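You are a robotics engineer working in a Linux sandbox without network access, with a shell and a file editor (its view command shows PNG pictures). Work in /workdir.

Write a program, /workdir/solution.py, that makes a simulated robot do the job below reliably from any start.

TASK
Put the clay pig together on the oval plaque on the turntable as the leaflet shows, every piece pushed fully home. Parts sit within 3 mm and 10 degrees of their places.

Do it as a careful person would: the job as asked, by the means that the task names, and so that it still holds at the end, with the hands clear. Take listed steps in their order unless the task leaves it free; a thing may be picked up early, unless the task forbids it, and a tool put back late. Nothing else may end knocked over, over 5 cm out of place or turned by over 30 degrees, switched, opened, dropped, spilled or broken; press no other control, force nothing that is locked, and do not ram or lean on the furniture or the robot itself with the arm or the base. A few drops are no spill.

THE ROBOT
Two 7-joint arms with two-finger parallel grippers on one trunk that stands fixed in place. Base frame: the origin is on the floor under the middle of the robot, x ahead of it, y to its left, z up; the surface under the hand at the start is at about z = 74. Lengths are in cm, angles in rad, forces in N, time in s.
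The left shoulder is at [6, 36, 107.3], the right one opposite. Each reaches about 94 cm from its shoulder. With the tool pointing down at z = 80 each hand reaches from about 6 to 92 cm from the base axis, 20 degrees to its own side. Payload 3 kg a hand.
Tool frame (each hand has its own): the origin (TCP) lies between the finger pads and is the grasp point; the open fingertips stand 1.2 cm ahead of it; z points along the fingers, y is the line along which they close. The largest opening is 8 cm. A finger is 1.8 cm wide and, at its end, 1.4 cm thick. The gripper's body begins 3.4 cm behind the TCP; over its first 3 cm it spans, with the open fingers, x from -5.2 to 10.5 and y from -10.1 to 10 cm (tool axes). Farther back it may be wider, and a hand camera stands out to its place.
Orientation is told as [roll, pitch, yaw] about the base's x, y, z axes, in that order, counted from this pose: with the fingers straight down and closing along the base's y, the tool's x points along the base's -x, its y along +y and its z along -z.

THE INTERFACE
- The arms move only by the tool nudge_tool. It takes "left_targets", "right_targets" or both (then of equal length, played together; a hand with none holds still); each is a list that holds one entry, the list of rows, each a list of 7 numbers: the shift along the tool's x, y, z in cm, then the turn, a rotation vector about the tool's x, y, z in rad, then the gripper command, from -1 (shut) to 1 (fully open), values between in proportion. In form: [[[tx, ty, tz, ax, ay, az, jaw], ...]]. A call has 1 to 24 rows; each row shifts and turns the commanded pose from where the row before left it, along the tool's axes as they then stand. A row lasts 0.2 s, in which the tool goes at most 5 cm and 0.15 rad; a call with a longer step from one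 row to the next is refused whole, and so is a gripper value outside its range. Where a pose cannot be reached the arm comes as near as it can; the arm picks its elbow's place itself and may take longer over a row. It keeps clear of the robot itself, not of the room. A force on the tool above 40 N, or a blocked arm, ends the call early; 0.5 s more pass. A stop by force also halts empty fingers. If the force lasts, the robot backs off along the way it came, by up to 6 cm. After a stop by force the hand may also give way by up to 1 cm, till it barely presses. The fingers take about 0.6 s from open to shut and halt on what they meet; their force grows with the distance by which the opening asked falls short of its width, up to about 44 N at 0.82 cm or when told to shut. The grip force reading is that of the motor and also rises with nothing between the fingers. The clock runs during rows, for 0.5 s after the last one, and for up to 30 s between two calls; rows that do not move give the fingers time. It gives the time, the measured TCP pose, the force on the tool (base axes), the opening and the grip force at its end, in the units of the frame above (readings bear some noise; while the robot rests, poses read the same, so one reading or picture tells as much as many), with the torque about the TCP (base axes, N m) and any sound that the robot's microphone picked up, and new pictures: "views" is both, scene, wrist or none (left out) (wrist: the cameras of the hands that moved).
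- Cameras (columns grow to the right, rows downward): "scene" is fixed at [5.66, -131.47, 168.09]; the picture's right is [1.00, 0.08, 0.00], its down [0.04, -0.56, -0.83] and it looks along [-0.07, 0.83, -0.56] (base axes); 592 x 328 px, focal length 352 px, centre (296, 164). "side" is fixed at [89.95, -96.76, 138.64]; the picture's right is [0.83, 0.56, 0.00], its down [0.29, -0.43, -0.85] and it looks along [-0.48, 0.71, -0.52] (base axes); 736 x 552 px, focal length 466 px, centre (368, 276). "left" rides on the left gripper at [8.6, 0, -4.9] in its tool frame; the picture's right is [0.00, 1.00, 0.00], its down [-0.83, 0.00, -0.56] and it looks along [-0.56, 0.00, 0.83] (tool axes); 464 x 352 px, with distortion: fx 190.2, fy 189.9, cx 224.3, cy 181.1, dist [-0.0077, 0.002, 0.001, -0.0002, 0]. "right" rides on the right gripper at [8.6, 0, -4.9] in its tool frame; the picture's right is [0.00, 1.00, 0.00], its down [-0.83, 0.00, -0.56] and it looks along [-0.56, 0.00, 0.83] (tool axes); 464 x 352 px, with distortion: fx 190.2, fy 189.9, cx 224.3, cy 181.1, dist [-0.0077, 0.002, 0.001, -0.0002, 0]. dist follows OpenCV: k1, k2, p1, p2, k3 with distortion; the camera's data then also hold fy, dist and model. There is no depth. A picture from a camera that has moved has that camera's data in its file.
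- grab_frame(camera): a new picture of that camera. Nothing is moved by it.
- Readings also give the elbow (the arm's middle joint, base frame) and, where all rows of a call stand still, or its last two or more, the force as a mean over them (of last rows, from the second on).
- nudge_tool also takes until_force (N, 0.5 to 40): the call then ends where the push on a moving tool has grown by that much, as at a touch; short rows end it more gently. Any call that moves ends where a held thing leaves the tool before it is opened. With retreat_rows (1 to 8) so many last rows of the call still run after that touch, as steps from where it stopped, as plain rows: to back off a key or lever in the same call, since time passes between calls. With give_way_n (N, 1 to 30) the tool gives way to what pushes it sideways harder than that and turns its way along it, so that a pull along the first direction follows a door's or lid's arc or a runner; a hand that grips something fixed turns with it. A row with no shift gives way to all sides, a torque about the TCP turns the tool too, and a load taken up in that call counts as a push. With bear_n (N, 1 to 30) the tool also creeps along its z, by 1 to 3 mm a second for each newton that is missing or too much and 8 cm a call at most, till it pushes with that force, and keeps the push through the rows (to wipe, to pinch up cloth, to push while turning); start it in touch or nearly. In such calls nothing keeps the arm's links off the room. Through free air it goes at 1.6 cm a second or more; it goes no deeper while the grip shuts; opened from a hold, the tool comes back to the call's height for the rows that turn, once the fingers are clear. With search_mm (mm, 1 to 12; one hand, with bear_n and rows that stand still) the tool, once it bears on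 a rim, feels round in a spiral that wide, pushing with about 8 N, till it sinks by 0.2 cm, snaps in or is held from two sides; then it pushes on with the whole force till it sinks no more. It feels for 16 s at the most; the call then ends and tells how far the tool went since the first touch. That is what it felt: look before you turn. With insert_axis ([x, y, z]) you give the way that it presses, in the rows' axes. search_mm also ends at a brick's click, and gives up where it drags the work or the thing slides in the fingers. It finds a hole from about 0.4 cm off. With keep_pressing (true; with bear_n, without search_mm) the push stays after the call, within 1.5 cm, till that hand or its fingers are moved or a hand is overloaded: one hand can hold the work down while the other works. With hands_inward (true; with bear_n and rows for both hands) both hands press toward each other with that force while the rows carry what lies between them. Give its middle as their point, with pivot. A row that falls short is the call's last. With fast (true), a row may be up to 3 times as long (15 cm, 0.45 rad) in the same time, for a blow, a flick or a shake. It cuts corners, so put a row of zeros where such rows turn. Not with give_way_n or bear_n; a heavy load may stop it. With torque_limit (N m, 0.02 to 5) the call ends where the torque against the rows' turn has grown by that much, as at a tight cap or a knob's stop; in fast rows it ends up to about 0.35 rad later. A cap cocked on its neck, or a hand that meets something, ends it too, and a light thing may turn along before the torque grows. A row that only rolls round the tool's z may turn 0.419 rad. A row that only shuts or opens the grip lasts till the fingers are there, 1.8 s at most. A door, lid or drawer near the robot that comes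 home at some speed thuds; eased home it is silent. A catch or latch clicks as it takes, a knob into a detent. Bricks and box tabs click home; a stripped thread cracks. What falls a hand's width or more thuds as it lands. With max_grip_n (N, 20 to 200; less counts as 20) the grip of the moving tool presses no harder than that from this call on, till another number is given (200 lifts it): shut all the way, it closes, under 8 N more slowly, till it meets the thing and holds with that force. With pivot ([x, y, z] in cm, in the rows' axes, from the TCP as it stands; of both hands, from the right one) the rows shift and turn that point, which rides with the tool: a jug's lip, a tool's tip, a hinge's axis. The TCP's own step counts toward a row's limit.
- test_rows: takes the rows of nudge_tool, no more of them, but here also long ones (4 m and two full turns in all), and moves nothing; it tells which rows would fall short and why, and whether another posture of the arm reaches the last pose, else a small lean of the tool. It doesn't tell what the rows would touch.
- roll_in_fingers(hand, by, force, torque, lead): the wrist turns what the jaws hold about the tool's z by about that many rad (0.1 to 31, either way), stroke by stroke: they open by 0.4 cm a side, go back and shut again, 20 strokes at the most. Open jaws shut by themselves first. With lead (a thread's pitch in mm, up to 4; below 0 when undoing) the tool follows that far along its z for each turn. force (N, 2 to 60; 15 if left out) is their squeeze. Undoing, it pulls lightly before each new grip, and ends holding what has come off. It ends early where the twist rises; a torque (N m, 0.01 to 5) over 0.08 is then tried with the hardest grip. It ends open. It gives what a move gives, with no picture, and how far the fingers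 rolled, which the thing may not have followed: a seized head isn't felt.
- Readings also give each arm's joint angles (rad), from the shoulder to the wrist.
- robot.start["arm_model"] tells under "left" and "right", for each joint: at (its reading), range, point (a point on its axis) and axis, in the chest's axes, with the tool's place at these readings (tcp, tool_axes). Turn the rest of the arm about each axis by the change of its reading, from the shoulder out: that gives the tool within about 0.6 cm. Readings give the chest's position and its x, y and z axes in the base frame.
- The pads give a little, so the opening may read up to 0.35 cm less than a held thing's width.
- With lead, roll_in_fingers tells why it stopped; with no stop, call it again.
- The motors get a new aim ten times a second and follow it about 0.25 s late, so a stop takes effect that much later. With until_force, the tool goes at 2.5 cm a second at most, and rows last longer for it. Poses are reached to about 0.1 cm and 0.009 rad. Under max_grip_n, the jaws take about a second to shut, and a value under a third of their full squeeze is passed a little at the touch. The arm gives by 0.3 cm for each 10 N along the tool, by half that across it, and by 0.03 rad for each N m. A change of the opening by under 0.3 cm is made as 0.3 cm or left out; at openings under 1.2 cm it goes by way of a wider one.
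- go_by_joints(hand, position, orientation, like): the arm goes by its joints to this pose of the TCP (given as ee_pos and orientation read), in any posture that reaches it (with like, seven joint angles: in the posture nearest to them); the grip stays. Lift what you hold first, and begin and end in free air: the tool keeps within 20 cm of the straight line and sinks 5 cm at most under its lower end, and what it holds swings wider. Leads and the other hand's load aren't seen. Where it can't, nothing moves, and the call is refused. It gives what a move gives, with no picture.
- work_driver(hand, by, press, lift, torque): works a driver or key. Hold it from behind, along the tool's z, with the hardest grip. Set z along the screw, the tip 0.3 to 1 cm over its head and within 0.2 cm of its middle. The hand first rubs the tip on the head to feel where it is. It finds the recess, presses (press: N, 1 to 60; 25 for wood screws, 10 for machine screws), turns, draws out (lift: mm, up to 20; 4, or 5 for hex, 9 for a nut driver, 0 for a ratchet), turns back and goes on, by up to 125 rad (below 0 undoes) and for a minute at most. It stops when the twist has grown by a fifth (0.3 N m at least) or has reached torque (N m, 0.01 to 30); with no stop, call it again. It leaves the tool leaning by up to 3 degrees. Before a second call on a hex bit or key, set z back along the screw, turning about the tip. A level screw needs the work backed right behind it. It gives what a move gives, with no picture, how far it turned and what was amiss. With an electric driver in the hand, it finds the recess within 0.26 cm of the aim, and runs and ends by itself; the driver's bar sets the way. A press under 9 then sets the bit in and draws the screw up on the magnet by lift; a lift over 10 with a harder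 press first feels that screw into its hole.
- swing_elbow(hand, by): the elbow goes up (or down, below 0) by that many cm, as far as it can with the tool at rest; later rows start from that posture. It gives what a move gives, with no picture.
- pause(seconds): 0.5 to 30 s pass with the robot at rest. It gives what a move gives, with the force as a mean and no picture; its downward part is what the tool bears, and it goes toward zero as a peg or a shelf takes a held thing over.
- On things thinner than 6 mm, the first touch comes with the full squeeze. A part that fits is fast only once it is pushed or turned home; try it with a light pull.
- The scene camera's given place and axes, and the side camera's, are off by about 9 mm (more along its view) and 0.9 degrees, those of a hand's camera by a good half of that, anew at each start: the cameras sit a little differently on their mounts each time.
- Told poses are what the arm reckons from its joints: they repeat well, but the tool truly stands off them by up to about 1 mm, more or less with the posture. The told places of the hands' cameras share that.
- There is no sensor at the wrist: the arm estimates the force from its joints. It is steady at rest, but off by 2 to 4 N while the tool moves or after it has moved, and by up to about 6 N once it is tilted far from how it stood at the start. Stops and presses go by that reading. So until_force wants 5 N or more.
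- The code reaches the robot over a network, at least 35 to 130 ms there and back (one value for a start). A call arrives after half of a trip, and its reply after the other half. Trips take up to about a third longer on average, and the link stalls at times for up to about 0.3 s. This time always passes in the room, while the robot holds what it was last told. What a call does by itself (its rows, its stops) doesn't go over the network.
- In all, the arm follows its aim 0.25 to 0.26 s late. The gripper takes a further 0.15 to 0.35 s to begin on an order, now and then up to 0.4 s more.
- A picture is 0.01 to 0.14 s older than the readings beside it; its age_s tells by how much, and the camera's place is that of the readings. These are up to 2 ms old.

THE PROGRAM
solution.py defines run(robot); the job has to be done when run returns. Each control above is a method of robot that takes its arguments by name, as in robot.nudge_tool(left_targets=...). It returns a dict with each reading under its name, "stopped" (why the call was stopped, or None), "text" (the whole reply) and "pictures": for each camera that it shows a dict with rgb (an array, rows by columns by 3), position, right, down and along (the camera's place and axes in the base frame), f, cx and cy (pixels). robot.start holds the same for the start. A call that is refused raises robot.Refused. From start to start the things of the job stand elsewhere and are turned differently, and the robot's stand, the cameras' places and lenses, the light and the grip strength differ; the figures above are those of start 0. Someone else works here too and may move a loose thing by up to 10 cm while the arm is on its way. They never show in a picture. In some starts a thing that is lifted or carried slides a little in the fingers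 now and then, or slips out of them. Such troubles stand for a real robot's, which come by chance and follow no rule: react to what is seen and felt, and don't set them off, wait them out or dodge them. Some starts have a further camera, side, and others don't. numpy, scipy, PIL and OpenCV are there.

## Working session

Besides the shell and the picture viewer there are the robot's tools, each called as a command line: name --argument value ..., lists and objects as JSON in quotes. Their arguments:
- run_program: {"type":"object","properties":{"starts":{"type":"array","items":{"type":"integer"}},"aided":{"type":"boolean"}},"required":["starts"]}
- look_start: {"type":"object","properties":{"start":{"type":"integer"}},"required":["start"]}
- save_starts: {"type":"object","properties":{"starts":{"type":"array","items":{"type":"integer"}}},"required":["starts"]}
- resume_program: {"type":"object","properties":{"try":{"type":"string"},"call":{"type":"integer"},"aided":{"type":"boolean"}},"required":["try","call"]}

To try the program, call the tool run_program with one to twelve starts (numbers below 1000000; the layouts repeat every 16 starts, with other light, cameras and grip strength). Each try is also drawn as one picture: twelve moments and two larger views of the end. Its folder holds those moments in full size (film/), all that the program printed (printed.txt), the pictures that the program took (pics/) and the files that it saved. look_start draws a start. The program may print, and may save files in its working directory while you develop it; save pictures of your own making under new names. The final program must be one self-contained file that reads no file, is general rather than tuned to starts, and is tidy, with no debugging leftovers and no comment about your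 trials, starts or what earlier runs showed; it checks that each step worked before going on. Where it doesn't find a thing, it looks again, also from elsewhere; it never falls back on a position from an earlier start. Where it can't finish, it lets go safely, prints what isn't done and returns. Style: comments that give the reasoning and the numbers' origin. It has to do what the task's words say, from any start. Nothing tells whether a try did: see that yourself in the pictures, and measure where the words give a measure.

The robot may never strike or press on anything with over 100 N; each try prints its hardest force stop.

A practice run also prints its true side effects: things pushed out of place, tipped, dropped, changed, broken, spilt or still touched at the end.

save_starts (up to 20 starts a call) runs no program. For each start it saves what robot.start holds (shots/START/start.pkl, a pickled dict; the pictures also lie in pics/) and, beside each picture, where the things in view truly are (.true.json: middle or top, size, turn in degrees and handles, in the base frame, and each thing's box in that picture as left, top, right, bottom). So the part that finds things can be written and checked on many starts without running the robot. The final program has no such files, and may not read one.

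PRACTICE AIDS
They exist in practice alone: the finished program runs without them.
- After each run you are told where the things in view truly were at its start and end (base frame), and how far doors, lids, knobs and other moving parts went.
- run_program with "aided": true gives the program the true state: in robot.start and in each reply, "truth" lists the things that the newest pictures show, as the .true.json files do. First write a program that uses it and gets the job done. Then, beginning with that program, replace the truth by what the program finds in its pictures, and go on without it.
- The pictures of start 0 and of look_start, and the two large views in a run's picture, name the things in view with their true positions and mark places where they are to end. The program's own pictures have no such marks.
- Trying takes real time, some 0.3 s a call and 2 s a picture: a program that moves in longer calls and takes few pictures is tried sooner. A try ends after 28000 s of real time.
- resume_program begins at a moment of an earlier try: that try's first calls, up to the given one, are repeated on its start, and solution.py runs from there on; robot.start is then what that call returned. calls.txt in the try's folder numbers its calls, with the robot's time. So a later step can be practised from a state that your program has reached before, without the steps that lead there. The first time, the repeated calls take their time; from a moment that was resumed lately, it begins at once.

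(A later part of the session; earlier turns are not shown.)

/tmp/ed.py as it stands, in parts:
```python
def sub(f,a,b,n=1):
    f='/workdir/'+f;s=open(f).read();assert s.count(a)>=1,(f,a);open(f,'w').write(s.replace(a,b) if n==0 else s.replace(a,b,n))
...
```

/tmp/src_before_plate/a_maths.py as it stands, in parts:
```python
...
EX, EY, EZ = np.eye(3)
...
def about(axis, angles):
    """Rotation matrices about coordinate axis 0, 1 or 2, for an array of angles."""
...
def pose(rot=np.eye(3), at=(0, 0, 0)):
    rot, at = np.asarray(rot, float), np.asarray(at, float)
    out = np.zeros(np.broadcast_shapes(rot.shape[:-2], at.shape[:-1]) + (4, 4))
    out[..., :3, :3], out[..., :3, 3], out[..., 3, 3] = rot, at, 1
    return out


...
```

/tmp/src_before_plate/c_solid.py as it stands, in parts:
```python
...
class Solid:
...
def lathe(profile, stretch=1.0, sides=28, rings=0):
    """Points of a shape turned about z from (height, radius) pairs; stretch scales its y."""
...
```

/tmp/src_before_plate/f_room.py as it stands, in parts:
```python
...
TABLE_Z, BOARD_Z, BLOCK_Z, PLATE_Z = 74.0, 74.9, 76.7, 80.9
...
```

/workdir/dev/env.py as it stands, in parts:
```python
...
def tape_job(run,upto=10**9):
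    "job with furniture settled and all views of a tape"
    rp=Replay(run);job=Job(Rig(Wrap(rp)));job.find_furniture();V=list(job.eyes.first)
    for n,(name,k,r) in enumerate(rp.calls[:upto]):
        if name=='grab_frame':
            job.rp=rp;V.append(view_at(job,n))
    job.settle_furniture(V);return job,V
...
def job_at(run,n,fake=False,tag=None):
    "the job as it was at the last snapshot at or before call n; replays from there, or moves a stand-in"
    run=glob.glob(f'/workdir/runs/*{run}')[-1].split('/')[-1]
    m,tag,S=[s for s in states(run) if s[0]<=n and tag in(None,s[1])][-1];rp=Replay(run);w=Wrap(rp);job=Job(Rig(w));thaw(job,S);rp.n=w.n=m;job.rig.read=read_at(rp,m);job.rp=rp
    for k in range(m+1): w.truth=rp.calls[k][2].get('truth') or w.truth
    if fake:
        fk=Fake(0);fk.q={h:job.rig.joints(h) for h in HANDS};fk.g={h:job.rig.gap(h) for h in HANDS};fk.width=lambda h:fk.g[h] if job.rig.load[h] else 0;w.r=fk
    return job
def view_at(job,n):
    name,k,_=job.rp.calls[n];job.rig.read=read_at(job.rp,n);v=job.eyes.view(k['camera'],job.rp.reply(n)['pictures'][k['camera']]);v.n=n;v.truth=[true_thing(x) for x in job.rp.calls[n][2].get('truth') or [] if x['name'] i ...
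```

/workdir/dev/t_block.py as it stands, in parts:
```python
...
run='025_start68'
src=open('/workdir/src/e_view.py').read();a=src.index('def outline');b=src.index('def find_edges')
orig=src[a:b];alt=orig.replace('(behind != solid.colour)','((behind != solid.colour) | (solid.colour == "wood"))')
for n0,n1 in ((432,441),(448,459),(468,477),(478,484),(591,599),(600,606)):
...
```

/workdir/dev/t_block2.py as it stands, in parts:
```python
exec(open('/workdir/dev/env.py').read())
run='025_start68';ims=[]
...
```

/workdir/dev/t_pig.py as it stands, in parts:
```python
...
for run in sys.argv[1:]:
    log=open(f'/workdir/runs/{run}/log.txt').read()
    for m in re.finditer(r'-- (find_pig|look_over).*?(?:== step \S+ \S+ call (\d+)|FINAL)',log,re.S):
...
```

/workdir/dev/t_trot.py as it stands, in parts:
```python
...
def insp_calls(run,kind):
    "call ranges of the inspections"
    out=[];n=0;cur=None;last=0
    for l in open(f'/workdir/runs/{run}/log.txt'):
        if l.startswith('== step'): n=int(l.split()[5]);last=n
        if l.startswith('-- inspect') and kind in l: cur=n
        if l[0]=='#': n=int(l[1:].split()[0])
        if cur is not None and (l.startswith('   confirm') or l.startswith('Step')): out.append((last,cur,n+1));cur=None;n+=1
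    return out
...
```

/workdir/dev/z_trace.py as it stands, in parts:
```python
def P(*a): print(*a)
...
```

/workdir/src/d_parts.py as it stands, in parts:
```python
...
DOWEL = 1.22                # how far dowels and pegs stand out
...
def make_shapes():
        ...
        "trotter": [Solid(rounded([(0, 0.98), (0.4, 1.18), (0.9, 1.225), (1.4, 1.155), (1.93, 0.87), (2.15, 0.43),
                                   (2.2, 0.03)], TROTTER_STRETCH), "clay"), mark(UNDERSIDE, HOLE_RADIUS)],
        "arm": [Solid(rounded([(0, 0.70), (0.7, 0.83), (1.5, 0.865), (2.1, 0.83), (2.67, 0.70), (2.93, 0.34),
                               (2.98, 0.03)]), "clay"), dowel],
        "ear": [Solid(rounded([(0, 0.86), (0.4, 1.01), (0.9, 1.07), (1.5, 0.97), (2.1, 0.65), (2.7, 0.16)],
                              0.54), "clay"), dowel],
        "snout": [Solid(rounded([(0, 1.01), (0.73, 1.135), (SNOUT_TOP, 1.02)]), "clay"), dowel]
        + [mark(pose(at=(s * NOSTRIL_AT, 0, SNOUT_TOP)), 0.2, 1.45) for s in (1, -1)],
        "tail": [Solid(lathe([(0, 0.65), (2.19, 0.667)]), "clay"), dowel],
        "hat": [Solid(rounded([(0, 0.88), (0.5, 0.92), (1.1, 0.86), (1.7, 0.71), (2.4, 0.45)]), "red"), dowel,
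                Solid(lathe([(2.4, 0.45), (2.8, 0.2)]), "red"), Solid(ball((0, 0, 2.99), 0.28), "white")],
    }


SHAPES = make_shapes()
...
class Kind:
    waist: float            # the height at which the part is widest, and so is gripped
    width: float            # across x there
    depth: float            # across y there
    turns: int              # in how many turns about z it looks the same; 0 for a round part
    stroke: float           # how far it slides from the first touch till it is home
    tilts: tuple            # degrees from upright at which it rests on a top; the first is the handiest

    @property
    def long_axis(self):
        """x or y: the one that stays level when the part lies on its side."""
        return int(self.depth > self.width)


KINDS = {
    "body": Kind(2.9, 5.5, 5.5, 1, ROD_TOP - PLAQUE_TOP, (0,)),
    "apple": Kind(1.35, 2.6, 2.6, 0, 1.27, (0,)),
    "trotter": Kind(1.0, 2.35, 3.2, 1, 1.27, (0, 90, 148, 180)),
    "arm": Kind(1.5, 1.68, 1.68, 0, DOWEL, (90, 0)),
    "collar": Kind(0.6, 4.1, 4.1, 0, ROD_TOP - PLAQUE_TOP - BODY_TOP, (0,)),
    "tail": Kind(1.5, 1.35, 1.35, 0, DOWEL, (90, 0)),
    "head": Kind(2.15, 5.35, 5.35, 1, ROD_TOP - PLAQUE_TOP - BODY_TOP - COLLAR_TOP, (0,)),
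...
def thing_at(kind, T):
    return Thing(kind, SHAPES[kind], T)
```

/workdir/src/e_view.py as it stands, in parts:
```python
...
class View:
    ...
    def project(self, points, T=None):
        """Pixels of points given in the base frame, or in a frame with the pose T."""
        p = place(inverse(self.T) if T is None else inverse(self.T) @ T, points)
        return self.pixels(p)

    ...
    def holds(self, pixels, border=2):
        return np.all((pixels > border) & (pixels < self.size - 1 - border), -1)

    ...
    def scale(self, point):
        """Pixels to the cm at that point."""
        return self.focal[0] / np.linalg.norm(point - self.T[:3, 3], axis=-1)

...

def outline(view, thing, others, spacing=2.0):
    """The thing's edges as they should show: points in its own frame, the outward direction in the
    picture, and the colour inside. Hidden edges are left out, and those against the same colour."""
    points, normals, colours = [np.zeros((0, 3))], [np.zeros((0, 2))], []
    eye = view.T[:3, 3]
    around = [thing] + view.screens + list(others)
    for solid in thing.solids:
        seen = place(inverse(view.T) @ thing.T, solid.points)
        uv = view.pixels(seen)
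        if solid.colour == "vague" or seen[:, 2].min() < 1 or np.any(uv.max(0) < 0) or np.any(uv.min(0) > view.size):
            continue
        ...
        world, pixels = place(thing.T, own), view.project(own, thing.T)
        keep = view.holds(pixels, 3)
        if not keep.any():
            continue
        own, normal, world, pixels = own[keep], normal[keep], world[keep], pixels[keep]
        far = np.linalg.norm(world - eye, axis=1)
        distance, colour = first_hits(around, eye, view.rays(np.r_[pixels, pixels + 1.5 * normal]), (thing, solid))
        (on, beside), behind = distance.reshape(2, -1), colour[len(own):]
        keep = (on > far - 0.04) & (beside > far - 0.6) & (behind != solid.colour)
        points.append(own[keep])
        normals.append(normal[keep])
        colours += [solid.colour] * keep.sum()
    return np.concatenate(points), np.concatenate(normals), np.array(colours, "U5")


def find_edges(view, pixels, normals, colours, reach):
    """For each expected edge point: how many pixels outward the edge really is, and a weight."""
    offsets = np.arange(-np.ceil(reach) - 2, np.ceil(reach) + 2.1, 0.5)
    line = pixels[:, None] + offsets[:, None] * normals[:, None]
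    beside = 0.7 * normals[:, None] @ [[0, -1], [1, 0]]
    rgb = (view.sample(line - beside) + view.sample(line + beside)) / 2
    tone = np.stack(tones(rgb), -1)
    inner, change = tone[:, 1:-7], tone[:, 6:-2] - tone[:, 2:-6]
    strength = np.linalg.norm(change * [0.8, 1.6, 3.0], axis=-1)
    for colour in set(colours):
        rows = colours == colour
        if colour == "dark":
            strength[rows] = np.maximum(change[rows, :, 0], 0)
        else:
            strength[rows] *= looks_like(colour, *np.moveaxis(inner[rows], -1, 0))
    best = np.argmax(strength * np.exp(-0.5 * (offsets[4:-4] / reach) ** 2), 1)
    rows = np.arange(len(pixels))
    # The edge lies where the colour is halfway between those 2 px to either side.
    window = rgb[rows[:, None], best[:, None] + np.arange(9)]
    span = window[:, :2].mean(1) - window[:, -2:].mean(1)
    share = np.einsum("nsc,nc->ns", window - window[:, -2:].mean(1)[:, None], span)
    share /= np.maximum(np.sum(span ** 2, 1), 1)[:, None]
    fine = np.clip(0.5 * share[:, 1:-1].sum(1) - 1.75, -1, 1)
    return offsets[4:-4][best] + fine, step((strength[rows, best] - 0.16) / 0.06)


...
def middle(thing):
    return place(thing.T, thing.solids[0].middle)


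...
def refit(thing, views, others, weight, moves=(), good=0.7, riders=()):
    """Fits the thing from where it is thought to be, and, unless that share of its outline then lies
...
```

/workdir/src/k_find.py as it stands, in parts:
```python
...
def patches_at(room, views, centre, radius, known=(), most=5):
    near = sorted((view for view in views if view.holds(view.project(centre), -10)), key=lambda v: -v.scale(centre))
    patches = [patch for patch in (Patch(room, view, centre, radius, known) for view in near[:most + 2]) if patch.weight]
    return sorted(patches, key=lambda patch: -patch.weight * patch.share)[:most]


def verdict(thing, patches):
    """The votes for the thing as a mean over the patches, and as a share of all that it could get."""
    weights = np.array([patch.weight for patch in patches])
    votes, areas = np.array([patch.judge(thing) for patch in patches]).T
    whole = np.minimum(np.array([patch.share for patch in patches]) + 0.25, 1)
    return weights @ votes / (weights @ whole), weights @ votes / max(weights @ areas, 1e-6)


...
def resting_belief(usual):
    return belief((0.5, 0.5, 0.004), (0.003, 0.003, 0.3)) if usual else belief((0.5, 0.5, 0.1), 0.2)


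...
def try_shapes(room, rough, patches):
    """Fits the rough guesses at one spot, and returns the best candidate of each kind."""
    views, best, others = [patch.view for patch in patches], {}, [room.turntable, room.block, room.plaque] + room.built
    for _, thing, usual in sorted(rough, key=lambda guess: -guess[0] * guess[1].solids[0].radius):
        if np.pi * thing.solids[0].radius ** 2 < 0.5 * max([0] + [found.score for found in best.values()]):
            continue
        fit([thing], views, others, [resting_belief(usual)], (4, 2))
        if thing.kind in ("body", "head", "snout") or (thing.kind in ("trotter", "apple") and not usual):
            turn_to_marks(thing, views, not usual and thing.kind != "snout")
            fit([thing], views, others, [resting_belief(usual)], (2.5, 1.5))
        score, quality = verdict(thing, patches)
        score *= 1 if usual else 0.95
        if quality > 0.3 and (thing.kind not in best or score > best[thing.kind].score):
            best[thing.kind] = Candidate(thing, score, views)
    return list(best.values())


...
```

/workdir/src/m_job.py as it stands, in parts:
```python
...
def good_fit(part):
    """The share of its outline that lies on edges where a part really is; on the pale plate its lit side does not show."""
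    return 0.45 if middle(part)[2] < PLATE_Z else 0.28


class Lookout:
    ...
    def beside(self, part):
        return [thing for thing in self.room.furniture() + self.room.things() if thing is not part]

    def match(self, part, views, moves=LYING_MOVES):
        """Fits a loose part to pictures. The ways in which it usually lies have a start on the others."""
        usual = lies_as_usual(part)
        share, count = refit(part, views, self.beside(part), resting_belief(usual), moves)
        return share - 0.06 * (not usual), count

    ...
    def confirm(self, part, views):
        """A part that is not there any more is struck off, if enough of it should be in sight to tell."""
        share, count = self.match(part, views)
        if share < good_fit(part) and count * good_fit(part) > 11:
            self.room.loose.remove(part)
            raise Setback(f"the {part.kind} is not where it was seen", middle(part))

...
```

View /workdir/v/a.png

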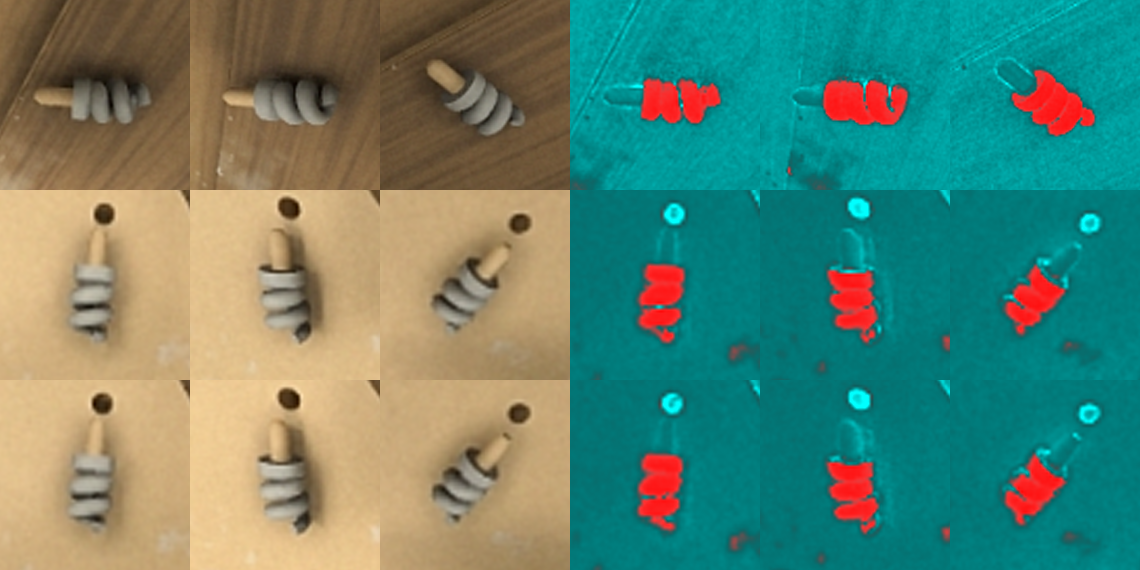

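```bash
cd /workdir; export OPENBLAS_NUM_THREADS=1; cat > dev/t_block3.py <<'E'
exec(open('/workdir/dev/env.py').read())
src=open('/workdir/src/e_view.py').read();a=src.index('def outline');b=src.index('def find_edges')
exec(src[a:b].replace('(behind != solid.colour)','((behind != solid.colour) | (solid.colour == "wood"))'))
cases=[]
for run in sorted(glob.glob('/workdir/runs/02[345]_start*')):
    run=run.split('/')[-1];L=open(f'/workdir/runs/{run}/log.txt').read().split('\n')
    for i,l in enumerate(L):
        if l.startswith('== step 7') and L[i+1].startswith('-- inspect'):
            n0=int(l.split()[5]);job=job_at(run,n0,tag='advance');ms=[m for m in range(n0+1,n0+9) if job.rp.calls[m][0]=='grab_frame'][:3]
            V=[view_at(job,m) for m in ms];tr=[t for t in V[0].truth if t.kind=='tail']
            if not tr: continue
            V=[v for v in V if v.scale(middle(tr[0]))>8 and v.holds(v.project(middle(tr[0])),20)]
            if len(V)<2: continue
            job.room.loose=[t for t in job.room.loose if t.kind!='tail']
            c=[]
            for T in (tr[0].T,tr[0].T@pose(about(0,np.pi),(2.19-1.22)*EZ)):
                p=thing_at('tail',T);c.append((refit(p,V,job.beside(p),resting_belief(True))[0],p.T))
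            cases.append((run[-2:],n0,job,V,max(c,key=lambda x:x[0])[1]))
shapes={'cyl':[(0,.65),(2.19,.667)],'t1':[(0,.65),(1.8,.667),(2.3,.35)],'t2':[(0,.65),(1.75,.667),(2.19,.45)],'t3':[(0,.65),(1.85,.667),(2.1,.5)],'t4':[(0,.65),(1.7,.667),(2.4,.2)]}
for run,n0,job,V,T0 in cases:
    out=[]
    for name,pr in shapes.items():
        SHAPES['tail'][0]=Solid(lathe(pr),'clay');o=[]
        for T in (T0,T0@pose(about(0,np.pi),2.19*EZ)):
            p=thing_at('tail',T);s=refit(p,V,job.beside(p),resting_belief(True))[0];pt=patches_at(job.room,V,middle(p),3.6,job.room.loose)
            o.append((s,verdict(p,pt)[1] if pt else 0))
        out.append(f'{name} {o[0][0]:.2f}/{o[1][0]:.2f} q{o[0][1]:.2f}/{o[1][1]:.2f}')
    P(run,n0,round(T0[2,3],1),round(T0[2,2],1),' | '.join(out))
E
timeout 550 python3 dev/t_block3.py
```

```text
t3 776 75.6 -0.0 cyl 0.64/0.43 q0.66/0.40 | t1 0.62/0.40 q0.68/0.41 | t2 0.62/0.40 q0.69/0.41 | t3 0.60/0.40 q0.70/0.43 | t4 0.61/0.37 q0.70/0.39
t5 727 75.6 -0.0 cyl 0.70/0.49 q0.68/0.40 | t1 0.69/0.43 q0.70/0.40 | t2 0.70/0.45 q0.71/0.43 | t3 0.70/0.48 q0.72/0.43 | t4 0.66/0.41 q0.71/0.39
t5 764 81.6 0.0 cyl 0.44/0.26 q0.63/0.41 | t1 0.50/0.24 q0.70/0.38 | t2 0.49/0.23 q0.71/0.39 | t3 0.51/0.24 q0.73/0.40 | t4 0.48/0.25 q0.70/0.36
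t8 830 75.6 -0.0 cyl 0.69/0.48 q0.55/0.31 | t1 0.64/0.44 q0.60/0.34 | t2 0.65/0.45 q0.61/0.36 | t3 0.63/0.47 q0.61/0.37 | t4 0.63/0.42 q0.60/0.34
t9 1006 75.1 1.0 cyl 0.58/0.44 q0.62/0.57 | t1 0.65/0.47 q0.67/0.67 | t2 0.65/0.47 q0.67/0.66 | t3 0.67/0.46 q0.68/0.68 | t4 0.61/0.47 q0.67/0.66
t9 1044 82.1 1.0 cyl 0.41/0.26 q0.63/0.27 | t1 0.40/0.19 q0.69/0.27 | t2 0.40/0.18 q0.69/0.26 | t3 0.41/0.19 q0.70/0.26 | t4 0.42/0.18 q0.70/0.26
t9 1077 82.1 1.0 cyl 0.39/0.26 q0.64/0.28 | t1 0.39/0.21 q0.69/0.28 | t2 0.39/0.20 q0.70/0.27 | t3 0.40/0.21 q0.71/0.28 | t4 0.42/0.20 q0.70/0.27
t9 1105 82.1 1.0 cyl 0.40/0.25 q0.64/0.37 | t1 0.41/0.21 q0.73/0.38 | t2 0.40/0.21 q0.73/0.38 | t3 0.43/0.21 q0.74/0.39 | t4 0.41/0.21 q0.74/0.37
t9 1135 82.1 1.0 cyl 0.39/0.25 q0.65/0.38 | t1 0.41/0.22 q0.73/0.40 | t2 0.41/0.22 q0.75/0.40 | t3 0.42/0.21 q0.75/0.40 | t4 0.40/0.22 q0.73/0.37
48 381 75.6 -0.0 cyl 0.55/0.40 q0.70/0.43 | t1 0.53/0.36 q0.70/0.44 | t2 0.56/0.38 q0.72/0.44 | t3 0.57/0.42 q0.72/0.43 | t4 0.54/0.34 q0.71/0.40
48 438 74.7 0.0 cyl 0.55/0.43 q0.57/0.39 | t1 0.59/0.43 q0.68/0.41 | t2 0.60/0.43 q0.70/0.41 | t3 0.62/0.44 q0.70/0.40 | t4 0.60/0.38 q0.72/0.40
54 365 75.6 -0.0 cyl 0.65/0.44 q0.66/0.41 | t1 0.66/0.41 q0.71/0.42 | t2 0.67/0.41 q0.72/0.43 | t3 0.67/0.42 q0.72/0.43 | t4 0.63/0.38 q0.71/0.40
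58 343 75.6 -0.0 cyl 0.63/0.48 q0.61/0.40 | t1 0.63/0.45 q0.67/0.41 | t2 0.64/0.44 q0.68/0.41 | t3 0.65/0.45 q0.69/0.42 | t4 0.64/0.42 q0.68/0.40
59 346 75.6 -0.0 cyl 0.70/0.46 q0.41/0.20 | t1 0.62/0.40 q0.41/0.20 | t2 0.57/0.39 q0.41/0.23 | t3 0.46/0.32 q0.36/0.22 | t4 0.60/0.34 q0.34/0.18
59 393 74.7 -0.0 cyl 0.61/0.43 q0.50/0.34 | t1 0.60/0.38 q0.53/0.36 | t2 0.60/0.39 q0.54/0.36 | t3 0.61/0.39 q0.53/0.37 | t4 0.60/0.36 q0.53/0.35
60 330 75.6 -0.0 cyl 0.66/0.51 q0.62/0.36 | t1 0.59/0.47 q0.66/0.40 | t2 0.59/0.46 q0.68/0.40 | t3 0.60/0.46 q0.66/0.40 | t4 0.57/0.46 q0.66/0.41
60 352 77.4 -0.0 cyl 0.49/0.41 q0.37/0.37 | t1 0.48/0.38 q0.38/0.37 | t2 0.51/0.41 q0.40/0.38 | t3 0.50/0.40 q0.39/0.39 | t4 0.45/0.35 q0.38/0.35
60 423 77.4 -0.0 cyl 0.48/0.38 q0.27/0.23 | t1 0.50/0.38 q0.30/0.25 | t2 0.51/0.40 q0.31/0.27 | t3 0.50/0.40 q0.32/0.27 | t4 0.48/0.37 q0.31/0.26
61 360 75.6 -0.0 cyl 0.65/0.50 q0.69/0.48 | t1 0.63/0.47 q0.71/0.50 | t2 0.66/0.50 q0.72/0.50 | t3 0.66/0.50 q0.72/0.49 | t4 0.63/0.44 q0.71/0.46
62 347 75.6 0.0 cyl 0.63/0.49 q0.61/0.36 | t1 0.61/0.39 q0.66/0.36 | t2 0.62/0.41 q0.68/0.36 | t3 0.65/0.42 q0.69/0.37 | t4 0.62/0.36 q0.68/0.35
63 403 75.6 -0.0 cyl 0.69/0.49 q0.75/0.45 | t1 0.69/0.43 q0.79/0.44 | t2 0.69/0.46 q0.80/0.47 | t3 0.70/0.48 q0.79/0.48 | t4 0.65/0.42 q0.79/0.43
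64 389 75.6 -0.0 cyl 0.62/0.45 q0.72/0.44 | t1 0.59/0.38 q0.73/0.42 | t2 0.63/0.40 q0.75/0.44 | t3 0.63/0.44 q0.75/0.44 | t4 0.58/0.35 q0.73/0.40
65 375 75.6 -0.0 cyl 0.61/0.45 q0.64/0.46 | t1 0.60/0.40 q0.68/0.49 | t2 0.60/0.39 q0.68/0.49 | t3 0.59/0.38 q0.70/0.50 | t4 0.58/0.39 q0.68/0.51
65 395 74.7 -0.0 cyl 0.67/0.51 q0.59/0.42 | t1 0.68/0.42 q0.64/0.41 | t2 0.72/0.44 q0.65/0.42 | t3 0.71/0.45 q0.67/0.42 | t4 0.67/0.39 q0.65/0.39
65 412 74.7 -0.0 cyl 0.62/0.45 q0.53/0.47 | t1 0.60/0.34 q0.59/0.46 | t2 0.59/0.35 q0.60/0.47 | t3 0.60/0.38 q0.60/0.47 | t4 0.59/0.33 q0.60/0.45
65 434 74.7 -0.0 cyl 0.56/0.36 q0.44/0.26 | t1 0.61/0.38 q0.51/0.28 | t2 0.62/0.38 q0.52/0.29 | t3 0.63/0.41 q0.53/0.33 | t4 0.60/0.37 q0.53/0.29
65 453 74.7 -0.0 cyl 0.57/0.39 q0.47/0.27 | t1 0.55/0.37 q0.53/0.31 | t2 0.57/0.38 q0.52/0.33 | t3 0.57/0.39 q0.52/0.35 | t4 0.55/0.38 q0.54/0.31
68 399 75.6 -0.0 cyl 0.57/0.41 q0.62/0.33 | t1 0.62/0.35 q0.68/0.31 | t2 0.62/0.37 q0.69/0.31 | t3 0.63/0.40 q0.68/0.32 | t4 0.61/0.35 q0.67/0.30
68 413 75.6 -0.0 cyl 0.53/0.37 q0.56/0.33 | t1 0.55/0.32 q0.62/0.30 | t2 0.56/0.34 q0.64/0.32 | t3 0.58/0.37 q0.64/0.32 | t4 0.58/0.33 q0.63/0.29
68 432 77.4 -0.0 cyl 0.50/0.41 q0.32/0.30 | t1 0.52/0.36 q0.37/0.30 | t2 0.54/0.36 q0.38/0.30 | t3 0.56/0.38 q0.39/0.30 | t4 0.51/0.35 q0.39/0.29
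68 448 77.4 -0.0 cyl 0.46/0.42 q0.41/0.40 | t1 0.45/0.31 q0.42/0.39 | t2 0.45/0.36 q0.44/0.41 | t3 0.48/0.41 q0.45/0.42 | t4 0.45/0.33 q0.42/0.36
68 468 77.4 0.0 cyl 0.51/0.40 q0.30/0.27 | t1 0.53/0.37 q0.36/0.27 | t2 0.55/0.37 q0.37/0.27 | t3 0.56/0.40 q0.38/0.28 | t4 0.53/0.35 q0.38/0.27
68 591 77.4 0.0 cyl 0.49/0.40 q0.37/0.36 | t1 0.47/0.35 q0.40/0.37 | t2 0.48/0.36 q0.41/0.39 | t3 0.48/0.39 q0.42/0.39 | t4 0.47/0.34 q0.40/0.34
75 348 75.6 -0.0 cyl 0.66/0.45 q0.57/0.24 | t1 0.59/0.40 q0.57/0.23 | t2 0.54/0.40 q0.56/0.27 | t3 0.50/0.35 q0.56/0.30 | t4 0.53/0.36 q0.54/0.25
75 406 74.7 -0.0 cyl 0.68/0.48 q0.65/0.38 | t1 0.66/0.44 q0.68/0.41 | t2 0.67/0.46 q0.71/0.43 | t3 0.71/0.47 q0.71/0.44 | t4 0.65/0.43 q0.69/0.41
78 345 75.6 -0.0 cyl 0.63/0.49 q0.67/0.41 | t1 0.63/0.42 q0.73/0.40 | t2 0.65/0.43 q0.72/0.39 | t3 0.66/0.45 q0.73/0.39 | t4 0.64/0.39 q0.75/0.40
78 366 74.7 -0.0 cyl 0.69/0.49 q0.65/0.42 | t1 0.67/0.42 q0.66/0.40 | t2 0.70/0.44 q0.68/0.42 | t3 0.67/0.44 q0.69/0.41 | t4 0.65/0.35 q0.66/0.38
79 467 75.6 -0.0 cyl 0.49/0.38 q0.57/0.35 | t1 0.46/0.32 q0.61/0.36 | t2 0.47/0.34 q0.61/0.37 | t3 0.46/0.35 q0.61/0.39 | t4 0.47/0.32 q0.62/0.36
```

```bash
cd /workdir; export OPENBLAS_NUM_THREADS=1; python3 - <<'E'
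exec(open('/workdir/dev/ed.py').read())
sub('src/e_view.py','''keep = (on > far - 0.04) & (beside > far - 0.6) & (behind != solid.colour)''','''keep = (on > far - 0.04) & (beside > far - 0.6) & ((behind != solid.colour) | (solid.colour == "wood"))''')
sub('src/e_view.py','''Hidden edges are left out, and those against the same colour."""''','''Hidden edges are left out, and those against the same colour; only
    a dowel on the block is told by its shading."""''')
sub('src/d_parts.py','lathe([(0, 0.65), (2.19, 0.667)])','lathe([(0, 0.65), (1.8, 0.667), (2.3, 0.35)])')
sub('src/d_parts.py','''the first is the handiest

''','''the first is the handiest
    fill: float = 1.0       # how much of its shape the clay fills: the tail is a coil

''')
sub('src/d_parts.py','"tail": Kind(1.5, 1.35, 1.35, 0, DOWEL, (90, 0)),','"tail": Kind(1.5, 1.35, 1.35, 0, DOWEL, (90, 0), 0.7),')
sub('src/k_find.py','if quality > 0.3 and','if quality > 0.3 * KINDS[thing.kind].fill and')
sub('src/m_job.py','return 0.45 if middle(part)[2] < PLATE_Z else 0.28','return (0.45 if middle(part)[2] < PLATE_Z else 0.28) * KINDS[part.kind].fill')
sub('src/m_job.py','''        """A part that is not there any more is struck off, if enough of it should be in sight to tell."""
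        share, count = self.match(part, views)
        if share < good_fit(part) and count * good_fit(part) > 11:''','''        """A part that is not there any more is struck off, if enough of it should be in sight to tell. One
        picture alone may have the light against it; bare wood gives under 0.1."""
        (share, count), least = self.match(part, views), good_fit(part) * (0.65 if len(views) == 1 else 1)
        if share < least and count * least > 8:''')
E
grep -n "2\.19" src/*.py dev/z_trace.py; for r in 65 64 75 78 79; do ./lg 025_start$r | sed -E 's/( mo:-)+/ mo-/g' | grep -E '^tail' | cut -c1-600; done; cat src/g_rig.py
```

```text
tail@375: insp mo- make mo- sh:r3.8 layF @395 insp mo- make mo- sh:r3.7 lay @412 insp mo- make mo- sh:r3.2 lay @434 insp mo- make mo- sh:r4.0 lay @453 insp mo:r10.1 @467 se:c0.5 x121***** v0/0 v38/0 ok [0 1 0] 6d
tail@389: insp mo- make sh:- sh:- sh:- sh:- sh:- sh:- sh:- sh:- sh:- sh:- sh:- sh:- sh:- sh:r5.2 sh:l5.2 sh:r5.2 sh:r5.2 sl:0] push find @413 mo:r10.6 @422 se:c0.5 <Refused go_by_joints {'hand': 'right', 'position': [66.95, 4.22, 98.75], 'orientation': [0.47, 0.01, 0.25], 'l> x123***** v35/3 ok [0 1 0] 6d
tail@348: insp mo- make sh:- sh:- sh:r9.4 sh:r9.4 sh:r9.4 sh:r9.4 sh:r9.4 sl:0] push find @366 mo- make sh:- sh:r9.4 sh:r6.2 lay @378 mo- make mo:r10.2 sh:r9.4 lay @392 push find @406 insp mo:r10.1 @419 se:c0.7 x83****** v0/0 v33/1 ok [0 1 -1] 6d
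tail@345: insp mo:r10.2 @359 se:- lay @366 insp mo:r9.9 @379 se:c0.5 x104****** v0/0 v31/1 ok [0 1 0] 5d
tail@467: insp mo:r9.0 @481 se:c1.1 x115***** v0/0 v31/0 ok [0 1 0] 6d
# ----------------------------------------------------------------------------------------------
# Moving the arms
# ----------------------------------------------------------------------------------------------
MOST_ROWS, MOST_TURN = 24, 0.12     # of a call and of a row; the interface allows 0.15 rad
WIDEST = 8.0
PARKED = np.array([38.0, 33.0, 108.0])      # the left hand; the right one opposite
TUCKED = np.array([33.0, 56.0, 116.0])      # for when the other hand comes right across


class Setback(Exception):
    """A step did not go as planned; the job takes stock and tries again. Near is the place round
    which a part now has to be looked for."""

    def __init__(self, reason, near=None):
        super().__init__(reason)
        self.near = near


class NoWay(Setback):
    """The arm cannot get there; nothing has been touched."""


def other(hand):
    return HANDS[hand == "left"]


def hops(arm, a, b):
    """The move from posture a to b in pieces for which the robot has no cause to choose a way of its
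    own: the tool leaves the straight line by half of what go_by_joints allows at the most."""
    at = arm.tool(np.linspace(a, b, 9))[:, :3, 3]
    if (np.abs(b - a).max() < 1.8 and np.linalg.norm(at - np.linspace(at[0], at[-1], 9), axis=1).max() < 10
            and at[:, 2].min() > at[[0, -1], 2].min() - 2.5):
        return [b]
    return hops(arm, a, (a + b) / 2) + hops(arm, (a + b) / 2, b)


class Rig:
    """The two arms: their readings, their commanded poses and ways that touch nothing."""

    def __init__(self, robot):
        self.robot, self.read = robot, robot.start
        self.arms = {hand: Arm(hand, robot.start) for hand in HANDS}
        self.aim = {hand: self.tool(hand) for hand in HANDS}        # rows count from here
        self.opening = {hand: WIDEST for hand in HANDS}             # as last asked for
        self.load = {hand: None for hand in HANDS}                  # a thing, posed in the tool's frame
        self.trail = {hand: [] for hand in HANDS}                   # postures that lead back
        self.shunned = {hand: [] for hand in HANDS}                 # and those that could not be got to
        self.daring = 0     # once a step drags on, the hand may come that much nearer to the pig
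        self.dice, self.room = np.random.default_rng(0), None

    def tool(self, hand):
        return pose(Rotation.from_euler("xyz", self.read[hand + "_orientation"]).as_matrix() @ TOOL_DOWN,
                    self.read[hand + "_ee_pos"])

    def joints(self, hand):
        return np.array(self.read[hand + "_joint angles"])

    def gap(self, hand):
        return self.read[hand + "_finger_gap"]

    def force(self, hand):
        return np.array(self.read.get(hand + "_mean force", self.read[hand + "_force"]))

    def apart(self, hand, q, gap, other_q=None, other_gap=None):
        """For each of the postures q how far the arm stays from the other arm."""
        arm, second = self.arms[hand], self.arms[other(hand)]
        other_q = self.joints(other(hand)) if other_q is None else other_q
        other_gap = self.gap(other(hand)) if other_gap is None else other_gap
        mine, theirs = arm_balls(arm, q), arm_balls(second, other_q)
        to_tool, their_tool = inverse(arm.tool(q)), second.tool(other_q)
        return np.minimum.reduce([
            (np.linalg.norm(mine[:, :, None] - theirs, axis=-1) - BALL_RADII[:, None] - BALL_RADII).min((1, 2)),
            (outside_gripper(place(to_tool, theirs), gap) - BALL_RADII).min(1),
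            (outside_gripper(place(inverse(their_tool), mine), other_gap) - BALL_RADII).min(1),
            outside_gripper(place(to_tool @ their_tool, gripper_skin(other_gap)), gap).min(1),
            outside_gripper(place(inverse(to_tool @ their_tool), gripper_skin(gap)), other_gap).min(1)])

    def arm_clearance(self, hand, q):
        """How far the arm's links stay from the room and the trunk, and its forearm from its own gripper."""
        arm = self.arms[hand]
        balls, tools = arm_balls(arm, q), arm.tool(q)
        own = outside_gripper(place(inverse(tools), balls[:, :8]), WIDEST) - BALL_RADII[:8] + 1
        x, y, z = np.moveaxis(np.concatenate([balls[:, 6:], place(tools, PALM_SKIN[::9])], 1), -1, 0)
        trunk = np.maximum(np.hypot(x - arm.shoulder[0], np.abs(y) - abs(arm.shoulder[1])), z - arm.shoulder[2])
        trunk[:, :len(BALL_RADII) - 6] -= BALL_RADII[6:]
        mast = np.hypot(balls[..., 0] - MAST_X, balls[..., 1]) - BALL_RADII
        return np.minimum.reduce([self.room.ball_clearance(balls, BALL_RADII), own.min(1),
                                  trunk.min(1) - SHOULDER_RADIUS, mast.min(1) - MAST_RADIUS]
                                 + [20 * (np.abs(q - shunned).max(1) - 0.25) for shunned in self.shunned[hand]])

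    def clearance(self, hand, q):
        """The same for arm, gripper and load. A load stays over the table, in case that it slips."""
        tools, load = self.arms[hand].tool(q), self.load[hand]
        out = [self.room.clearance(tools, self.gap(hand)), self.arm_clearance(hand, q) + 1,
               self.apart(hand, q, self.gap(hand))]
        if load is not None:
            out += [self.room.ball_clearance(place(tools @ load.T, skin(load)[::5]), 0),
                    self.room.inside_table(tools[:, :3, 3]) / 3]
        return np.minimum.reduce(out)

    def postures(self, hand, T, near=None):
        """The postures for a tool pose in which the arm is clear of the room, best first."""
        arm = self.arms[hand]
        q = arm.postures(T)
        near = self.joints(hand) if near is None else near
        if not len(q):
            return q
        room = self.arm_clearance(hand, q)
        order = np.argsort(arm.awkwardness(q) + 0.04 * np.sum((q - near) ** 2, 1) + 0.6 * np.exp(-np.abs(room)))
        return q[order[room[order] > 0]]

    def way(self, hand, goal):
        """Postures on a free way to the goal, straight in the joints between them; None without one.
        The ways that are tried lead by poses drawn back from, or lifted over, the two ends, and by
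        those that the arm came by."""
        arm, start = self.arms[hand], self.joints(hand)
        least = np.minimum(1.8, self.clearance(hand, np.array([start, goal])) - 0.25)

        def free(a, b):
            travel = np.linalg.norm(np.diff(arm.tool(np.linspace(a, b, 9))[:, :3, 3], axis=0), axis=1).sum()
            q = np.linspace(a, b, int((travel + 14 * np.abs(b - a).max()) / 2.0) + 3)[1:-1]
            # Next to an end that is itself near to something, the way may be as near.
            need = np.minimum.reduce([low + 0.5 * np.abs(q - end).max(1) / 0.15 for low, end in zip(least, (start, goal))]
                                     + [np.full(len(q), 1.6)])
            return all(np.all(self.clearance(hand, q[i::4]) > need[i::4]) for i in range(min(4, len(q))))

        if free(start, goal):
            return [goal]
        nodes = [start, goal] + self.trail[hand][-4:]
        for end in (start, goal):
            T = arm.tool(end)
            for by in (8 * EZ - 4 * T[:3, 2], (108 - T[2, 3]) * EZ, 14 * EZ + 12 * arm.side * EY - 8 * EX):
                q = arm.postures(shifted(T, by))
                nodes += list(q[np.argsort(np.sum((q - end) ** 2, 1))[:1]])
        for roll in (start[6], goal[6]):
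            nodes.append(np.r_[0, -0.35, 0, 2.25, 0, 1.2, roll])
        verdicts, worst = {(0, 1): False}, arm.awkwardness(np.array([start, goal])).max() + 1.5
        for _ in range(4):
            cost = np.abs(np.array(nodes)[:, None] - nodes).max(-1) + 0.5
            while True:
                for (i, j), verdict in verdicts.items():
                    cost[i, j] = cost[j, i] = cost[i, j] if verdict else np.inf
                length, before = shortest_path(cost, indices=0, return_predecessors=True)
                if np.isinf(length[1]):
                    break
                chain = [1]
                while chain[0]:
                    chain.insert(0, before[chain[0]])
                for link in zip(chain, chain[1:]):
                    if link not in verdicts:
                        verdicts[link] = free(nodes[link[0]], nodes[link[1]])
                    if not verdicts[link]:
                        break
                else:
                    return [nodes[i] for i in chain[1:]]
            # No luck so far: some postures at random near those that are known.
            more = np.array(nodes)[self.dice.integers(len(nodes), size=80)] + self.dice.normal(0, 0.25, (80, 7))
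            more = more[np.all((more > arm.low + JOINT_MARGIN) & (more < arm.high - JOINT_MARGIN), 1)
                        & (arm.awkwardness(more) < worst)]
            nodes += list(more[self.clearance(hand, more) > 1.8][:6]) if len(more) else []
        return None

    def go(self, hand, T, q=None):
        """Takes the tool to the pose T by a free way, in the posture q or else the best one."""
        arm, choice = self.arms[hand], self.postures(hand, T) if q is None else q[None]
        choice = choice[self.apart(hand, choice, self.gap(hand)) > 0.5] if len(choice) else choice
        way = self.way(hand, choice[0]) if len(choice) else None
        if way is None:
            raise NoWay("there is no free way")
        for node in way:
            self.trail[hand].append(self.joints(hand))
            for hop in hops(arm, self.joints(hand), node):
                self.hop(hand, T if np.allclose(hop, way[-1]) else arm.tool(hop), hop)

    def approach(self, hand, reach):
        """Goes to where a planned reach begins. If that fails, the next plan will be another one."""
        self.park(other(hand))
        if self.apart(hand, reach.run, reach.opening).min() < 6:
            self.park(other(hand), TUCKED)
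        try:
            self.go(hand, reach.entry, reach.q)
        except NoWay:
            self.shunned[hand].append(reach.q)
            raise

    def park(self, hand, spot=PARKED, other_first=True):
        """Takes the hand up and back to its own side, out of the other one's way."""
        at, (x, y, z) = spot * [1, self.arms[hand].side, 1], self.tool(hand)[:3, 3]
        at[1] = min(at[1], self.room.centre[1] + WALL_Y - 14)       # the palm is 21 cm long
        if x < at[0] + 1 and y / at[1] > 0.97 and z > at[2] - 1 and turn_between(self.tool(hand), TOOL_DOWN) < 0.1:
            return
        T = pose(TOOL_DOWN, at)
        if spot is PARKED and self.apart(hand, self.postures(hand, T)[:1], WIDEST).min(initial=99) < 6:
            return self.park(hand, TUCKED, other_first)
        try:
            self.go(hand, T)
        except NoWay:
            if not other_first:
                raise
            self.park(other(hand), TUCKED, False)
            self.go(hand, T)

    def hop(self, hand, T, q):
        """One move by the joints; in two halves if the robot refuses it, as it may a wide turn."""
        angles, start = Rotation.from_matrix(T[:3, :3] @ TOOL_DOWN).as_euler("xyz"), self.joints(hand)
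        try:
            self.read = self.robot.go_by_joints(hand=hand, position=T[:3, 3].tolist(),
                                                orientation=angles.tolist(), like=q.tolist())
        except self.robot.Refused as refusal:
            if np.abs(q - start).max() < 0.3:
                self.shunned[hand].append(q)
                raise NoWay(f"the robot refused a move: {refusal}")
            self.hop(hand, self.arms[hand].tool((start + q) / 2), (start + q) / 2)
            return self.hop(hand, T, q)
        self.aim[hand] = self.tool(hand) if self.read["stopped"] else T
        if self.read["stopped"]:
            raise Setback(self.read["stopped"])

    def play(self, hand, rows, end, **options):
        """One call of rows, after which the commanded pose is end unless the call was stopped."""
        rows = np.c_[rows, np.full(len(rows), self.opening[hand] / 4 - 1)]
        try:
            self.read = self.robot.nudge_tool(**{hand + "_targets": [rows.tolist()]}, **options)
        except self.robot.Refused as refusal:
            raise NoWay(f"the robot refused a move: {refusal}")
        self.aim[hand] = self.tool(hand) if self.read["stopped"] or "bear_n" in options else end
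        return not self.read["stopped"]

    def glide(self, hand, *poses, pace=2.5, **options):
        """Straight moves through the poses, pace cm to a row. Tells whether they ran to their end."""
        run = [self.aim[hand]]
        for T in poses:
            count = max(np.linalg.norm(T[:3, 3] - run[-1][:3, 3]) / pace, turn_between(run[-1], T) / MOST_TURN)
            run += list(blend(run[-1], T, np.linspace(0, 1, int(count) + 2)[1:]))
        for i in range(0, len(run) - 1, MOST_ROWS):
            some = np.array(run[i:i + MOST_ROWS + 1])
            steps = inverse(some[:-1]) @ some[1:]
            if not self.play(hand, np.c_[steps[:, :3, 3], turn_vector(steps[:, :3, :3])], some[-1], **options):
                return False
        return True

    def stand(self, hand, rows=1, **options):
        return self.play(hand, np.zeros((rows, 6)), self.aim[hand], **options)

    def jaws(self, hand, opening, **options):
        self.opening[hand] = float(np.clip(opening, 0, WIDEST))
        self.stand(hand, **options)
```

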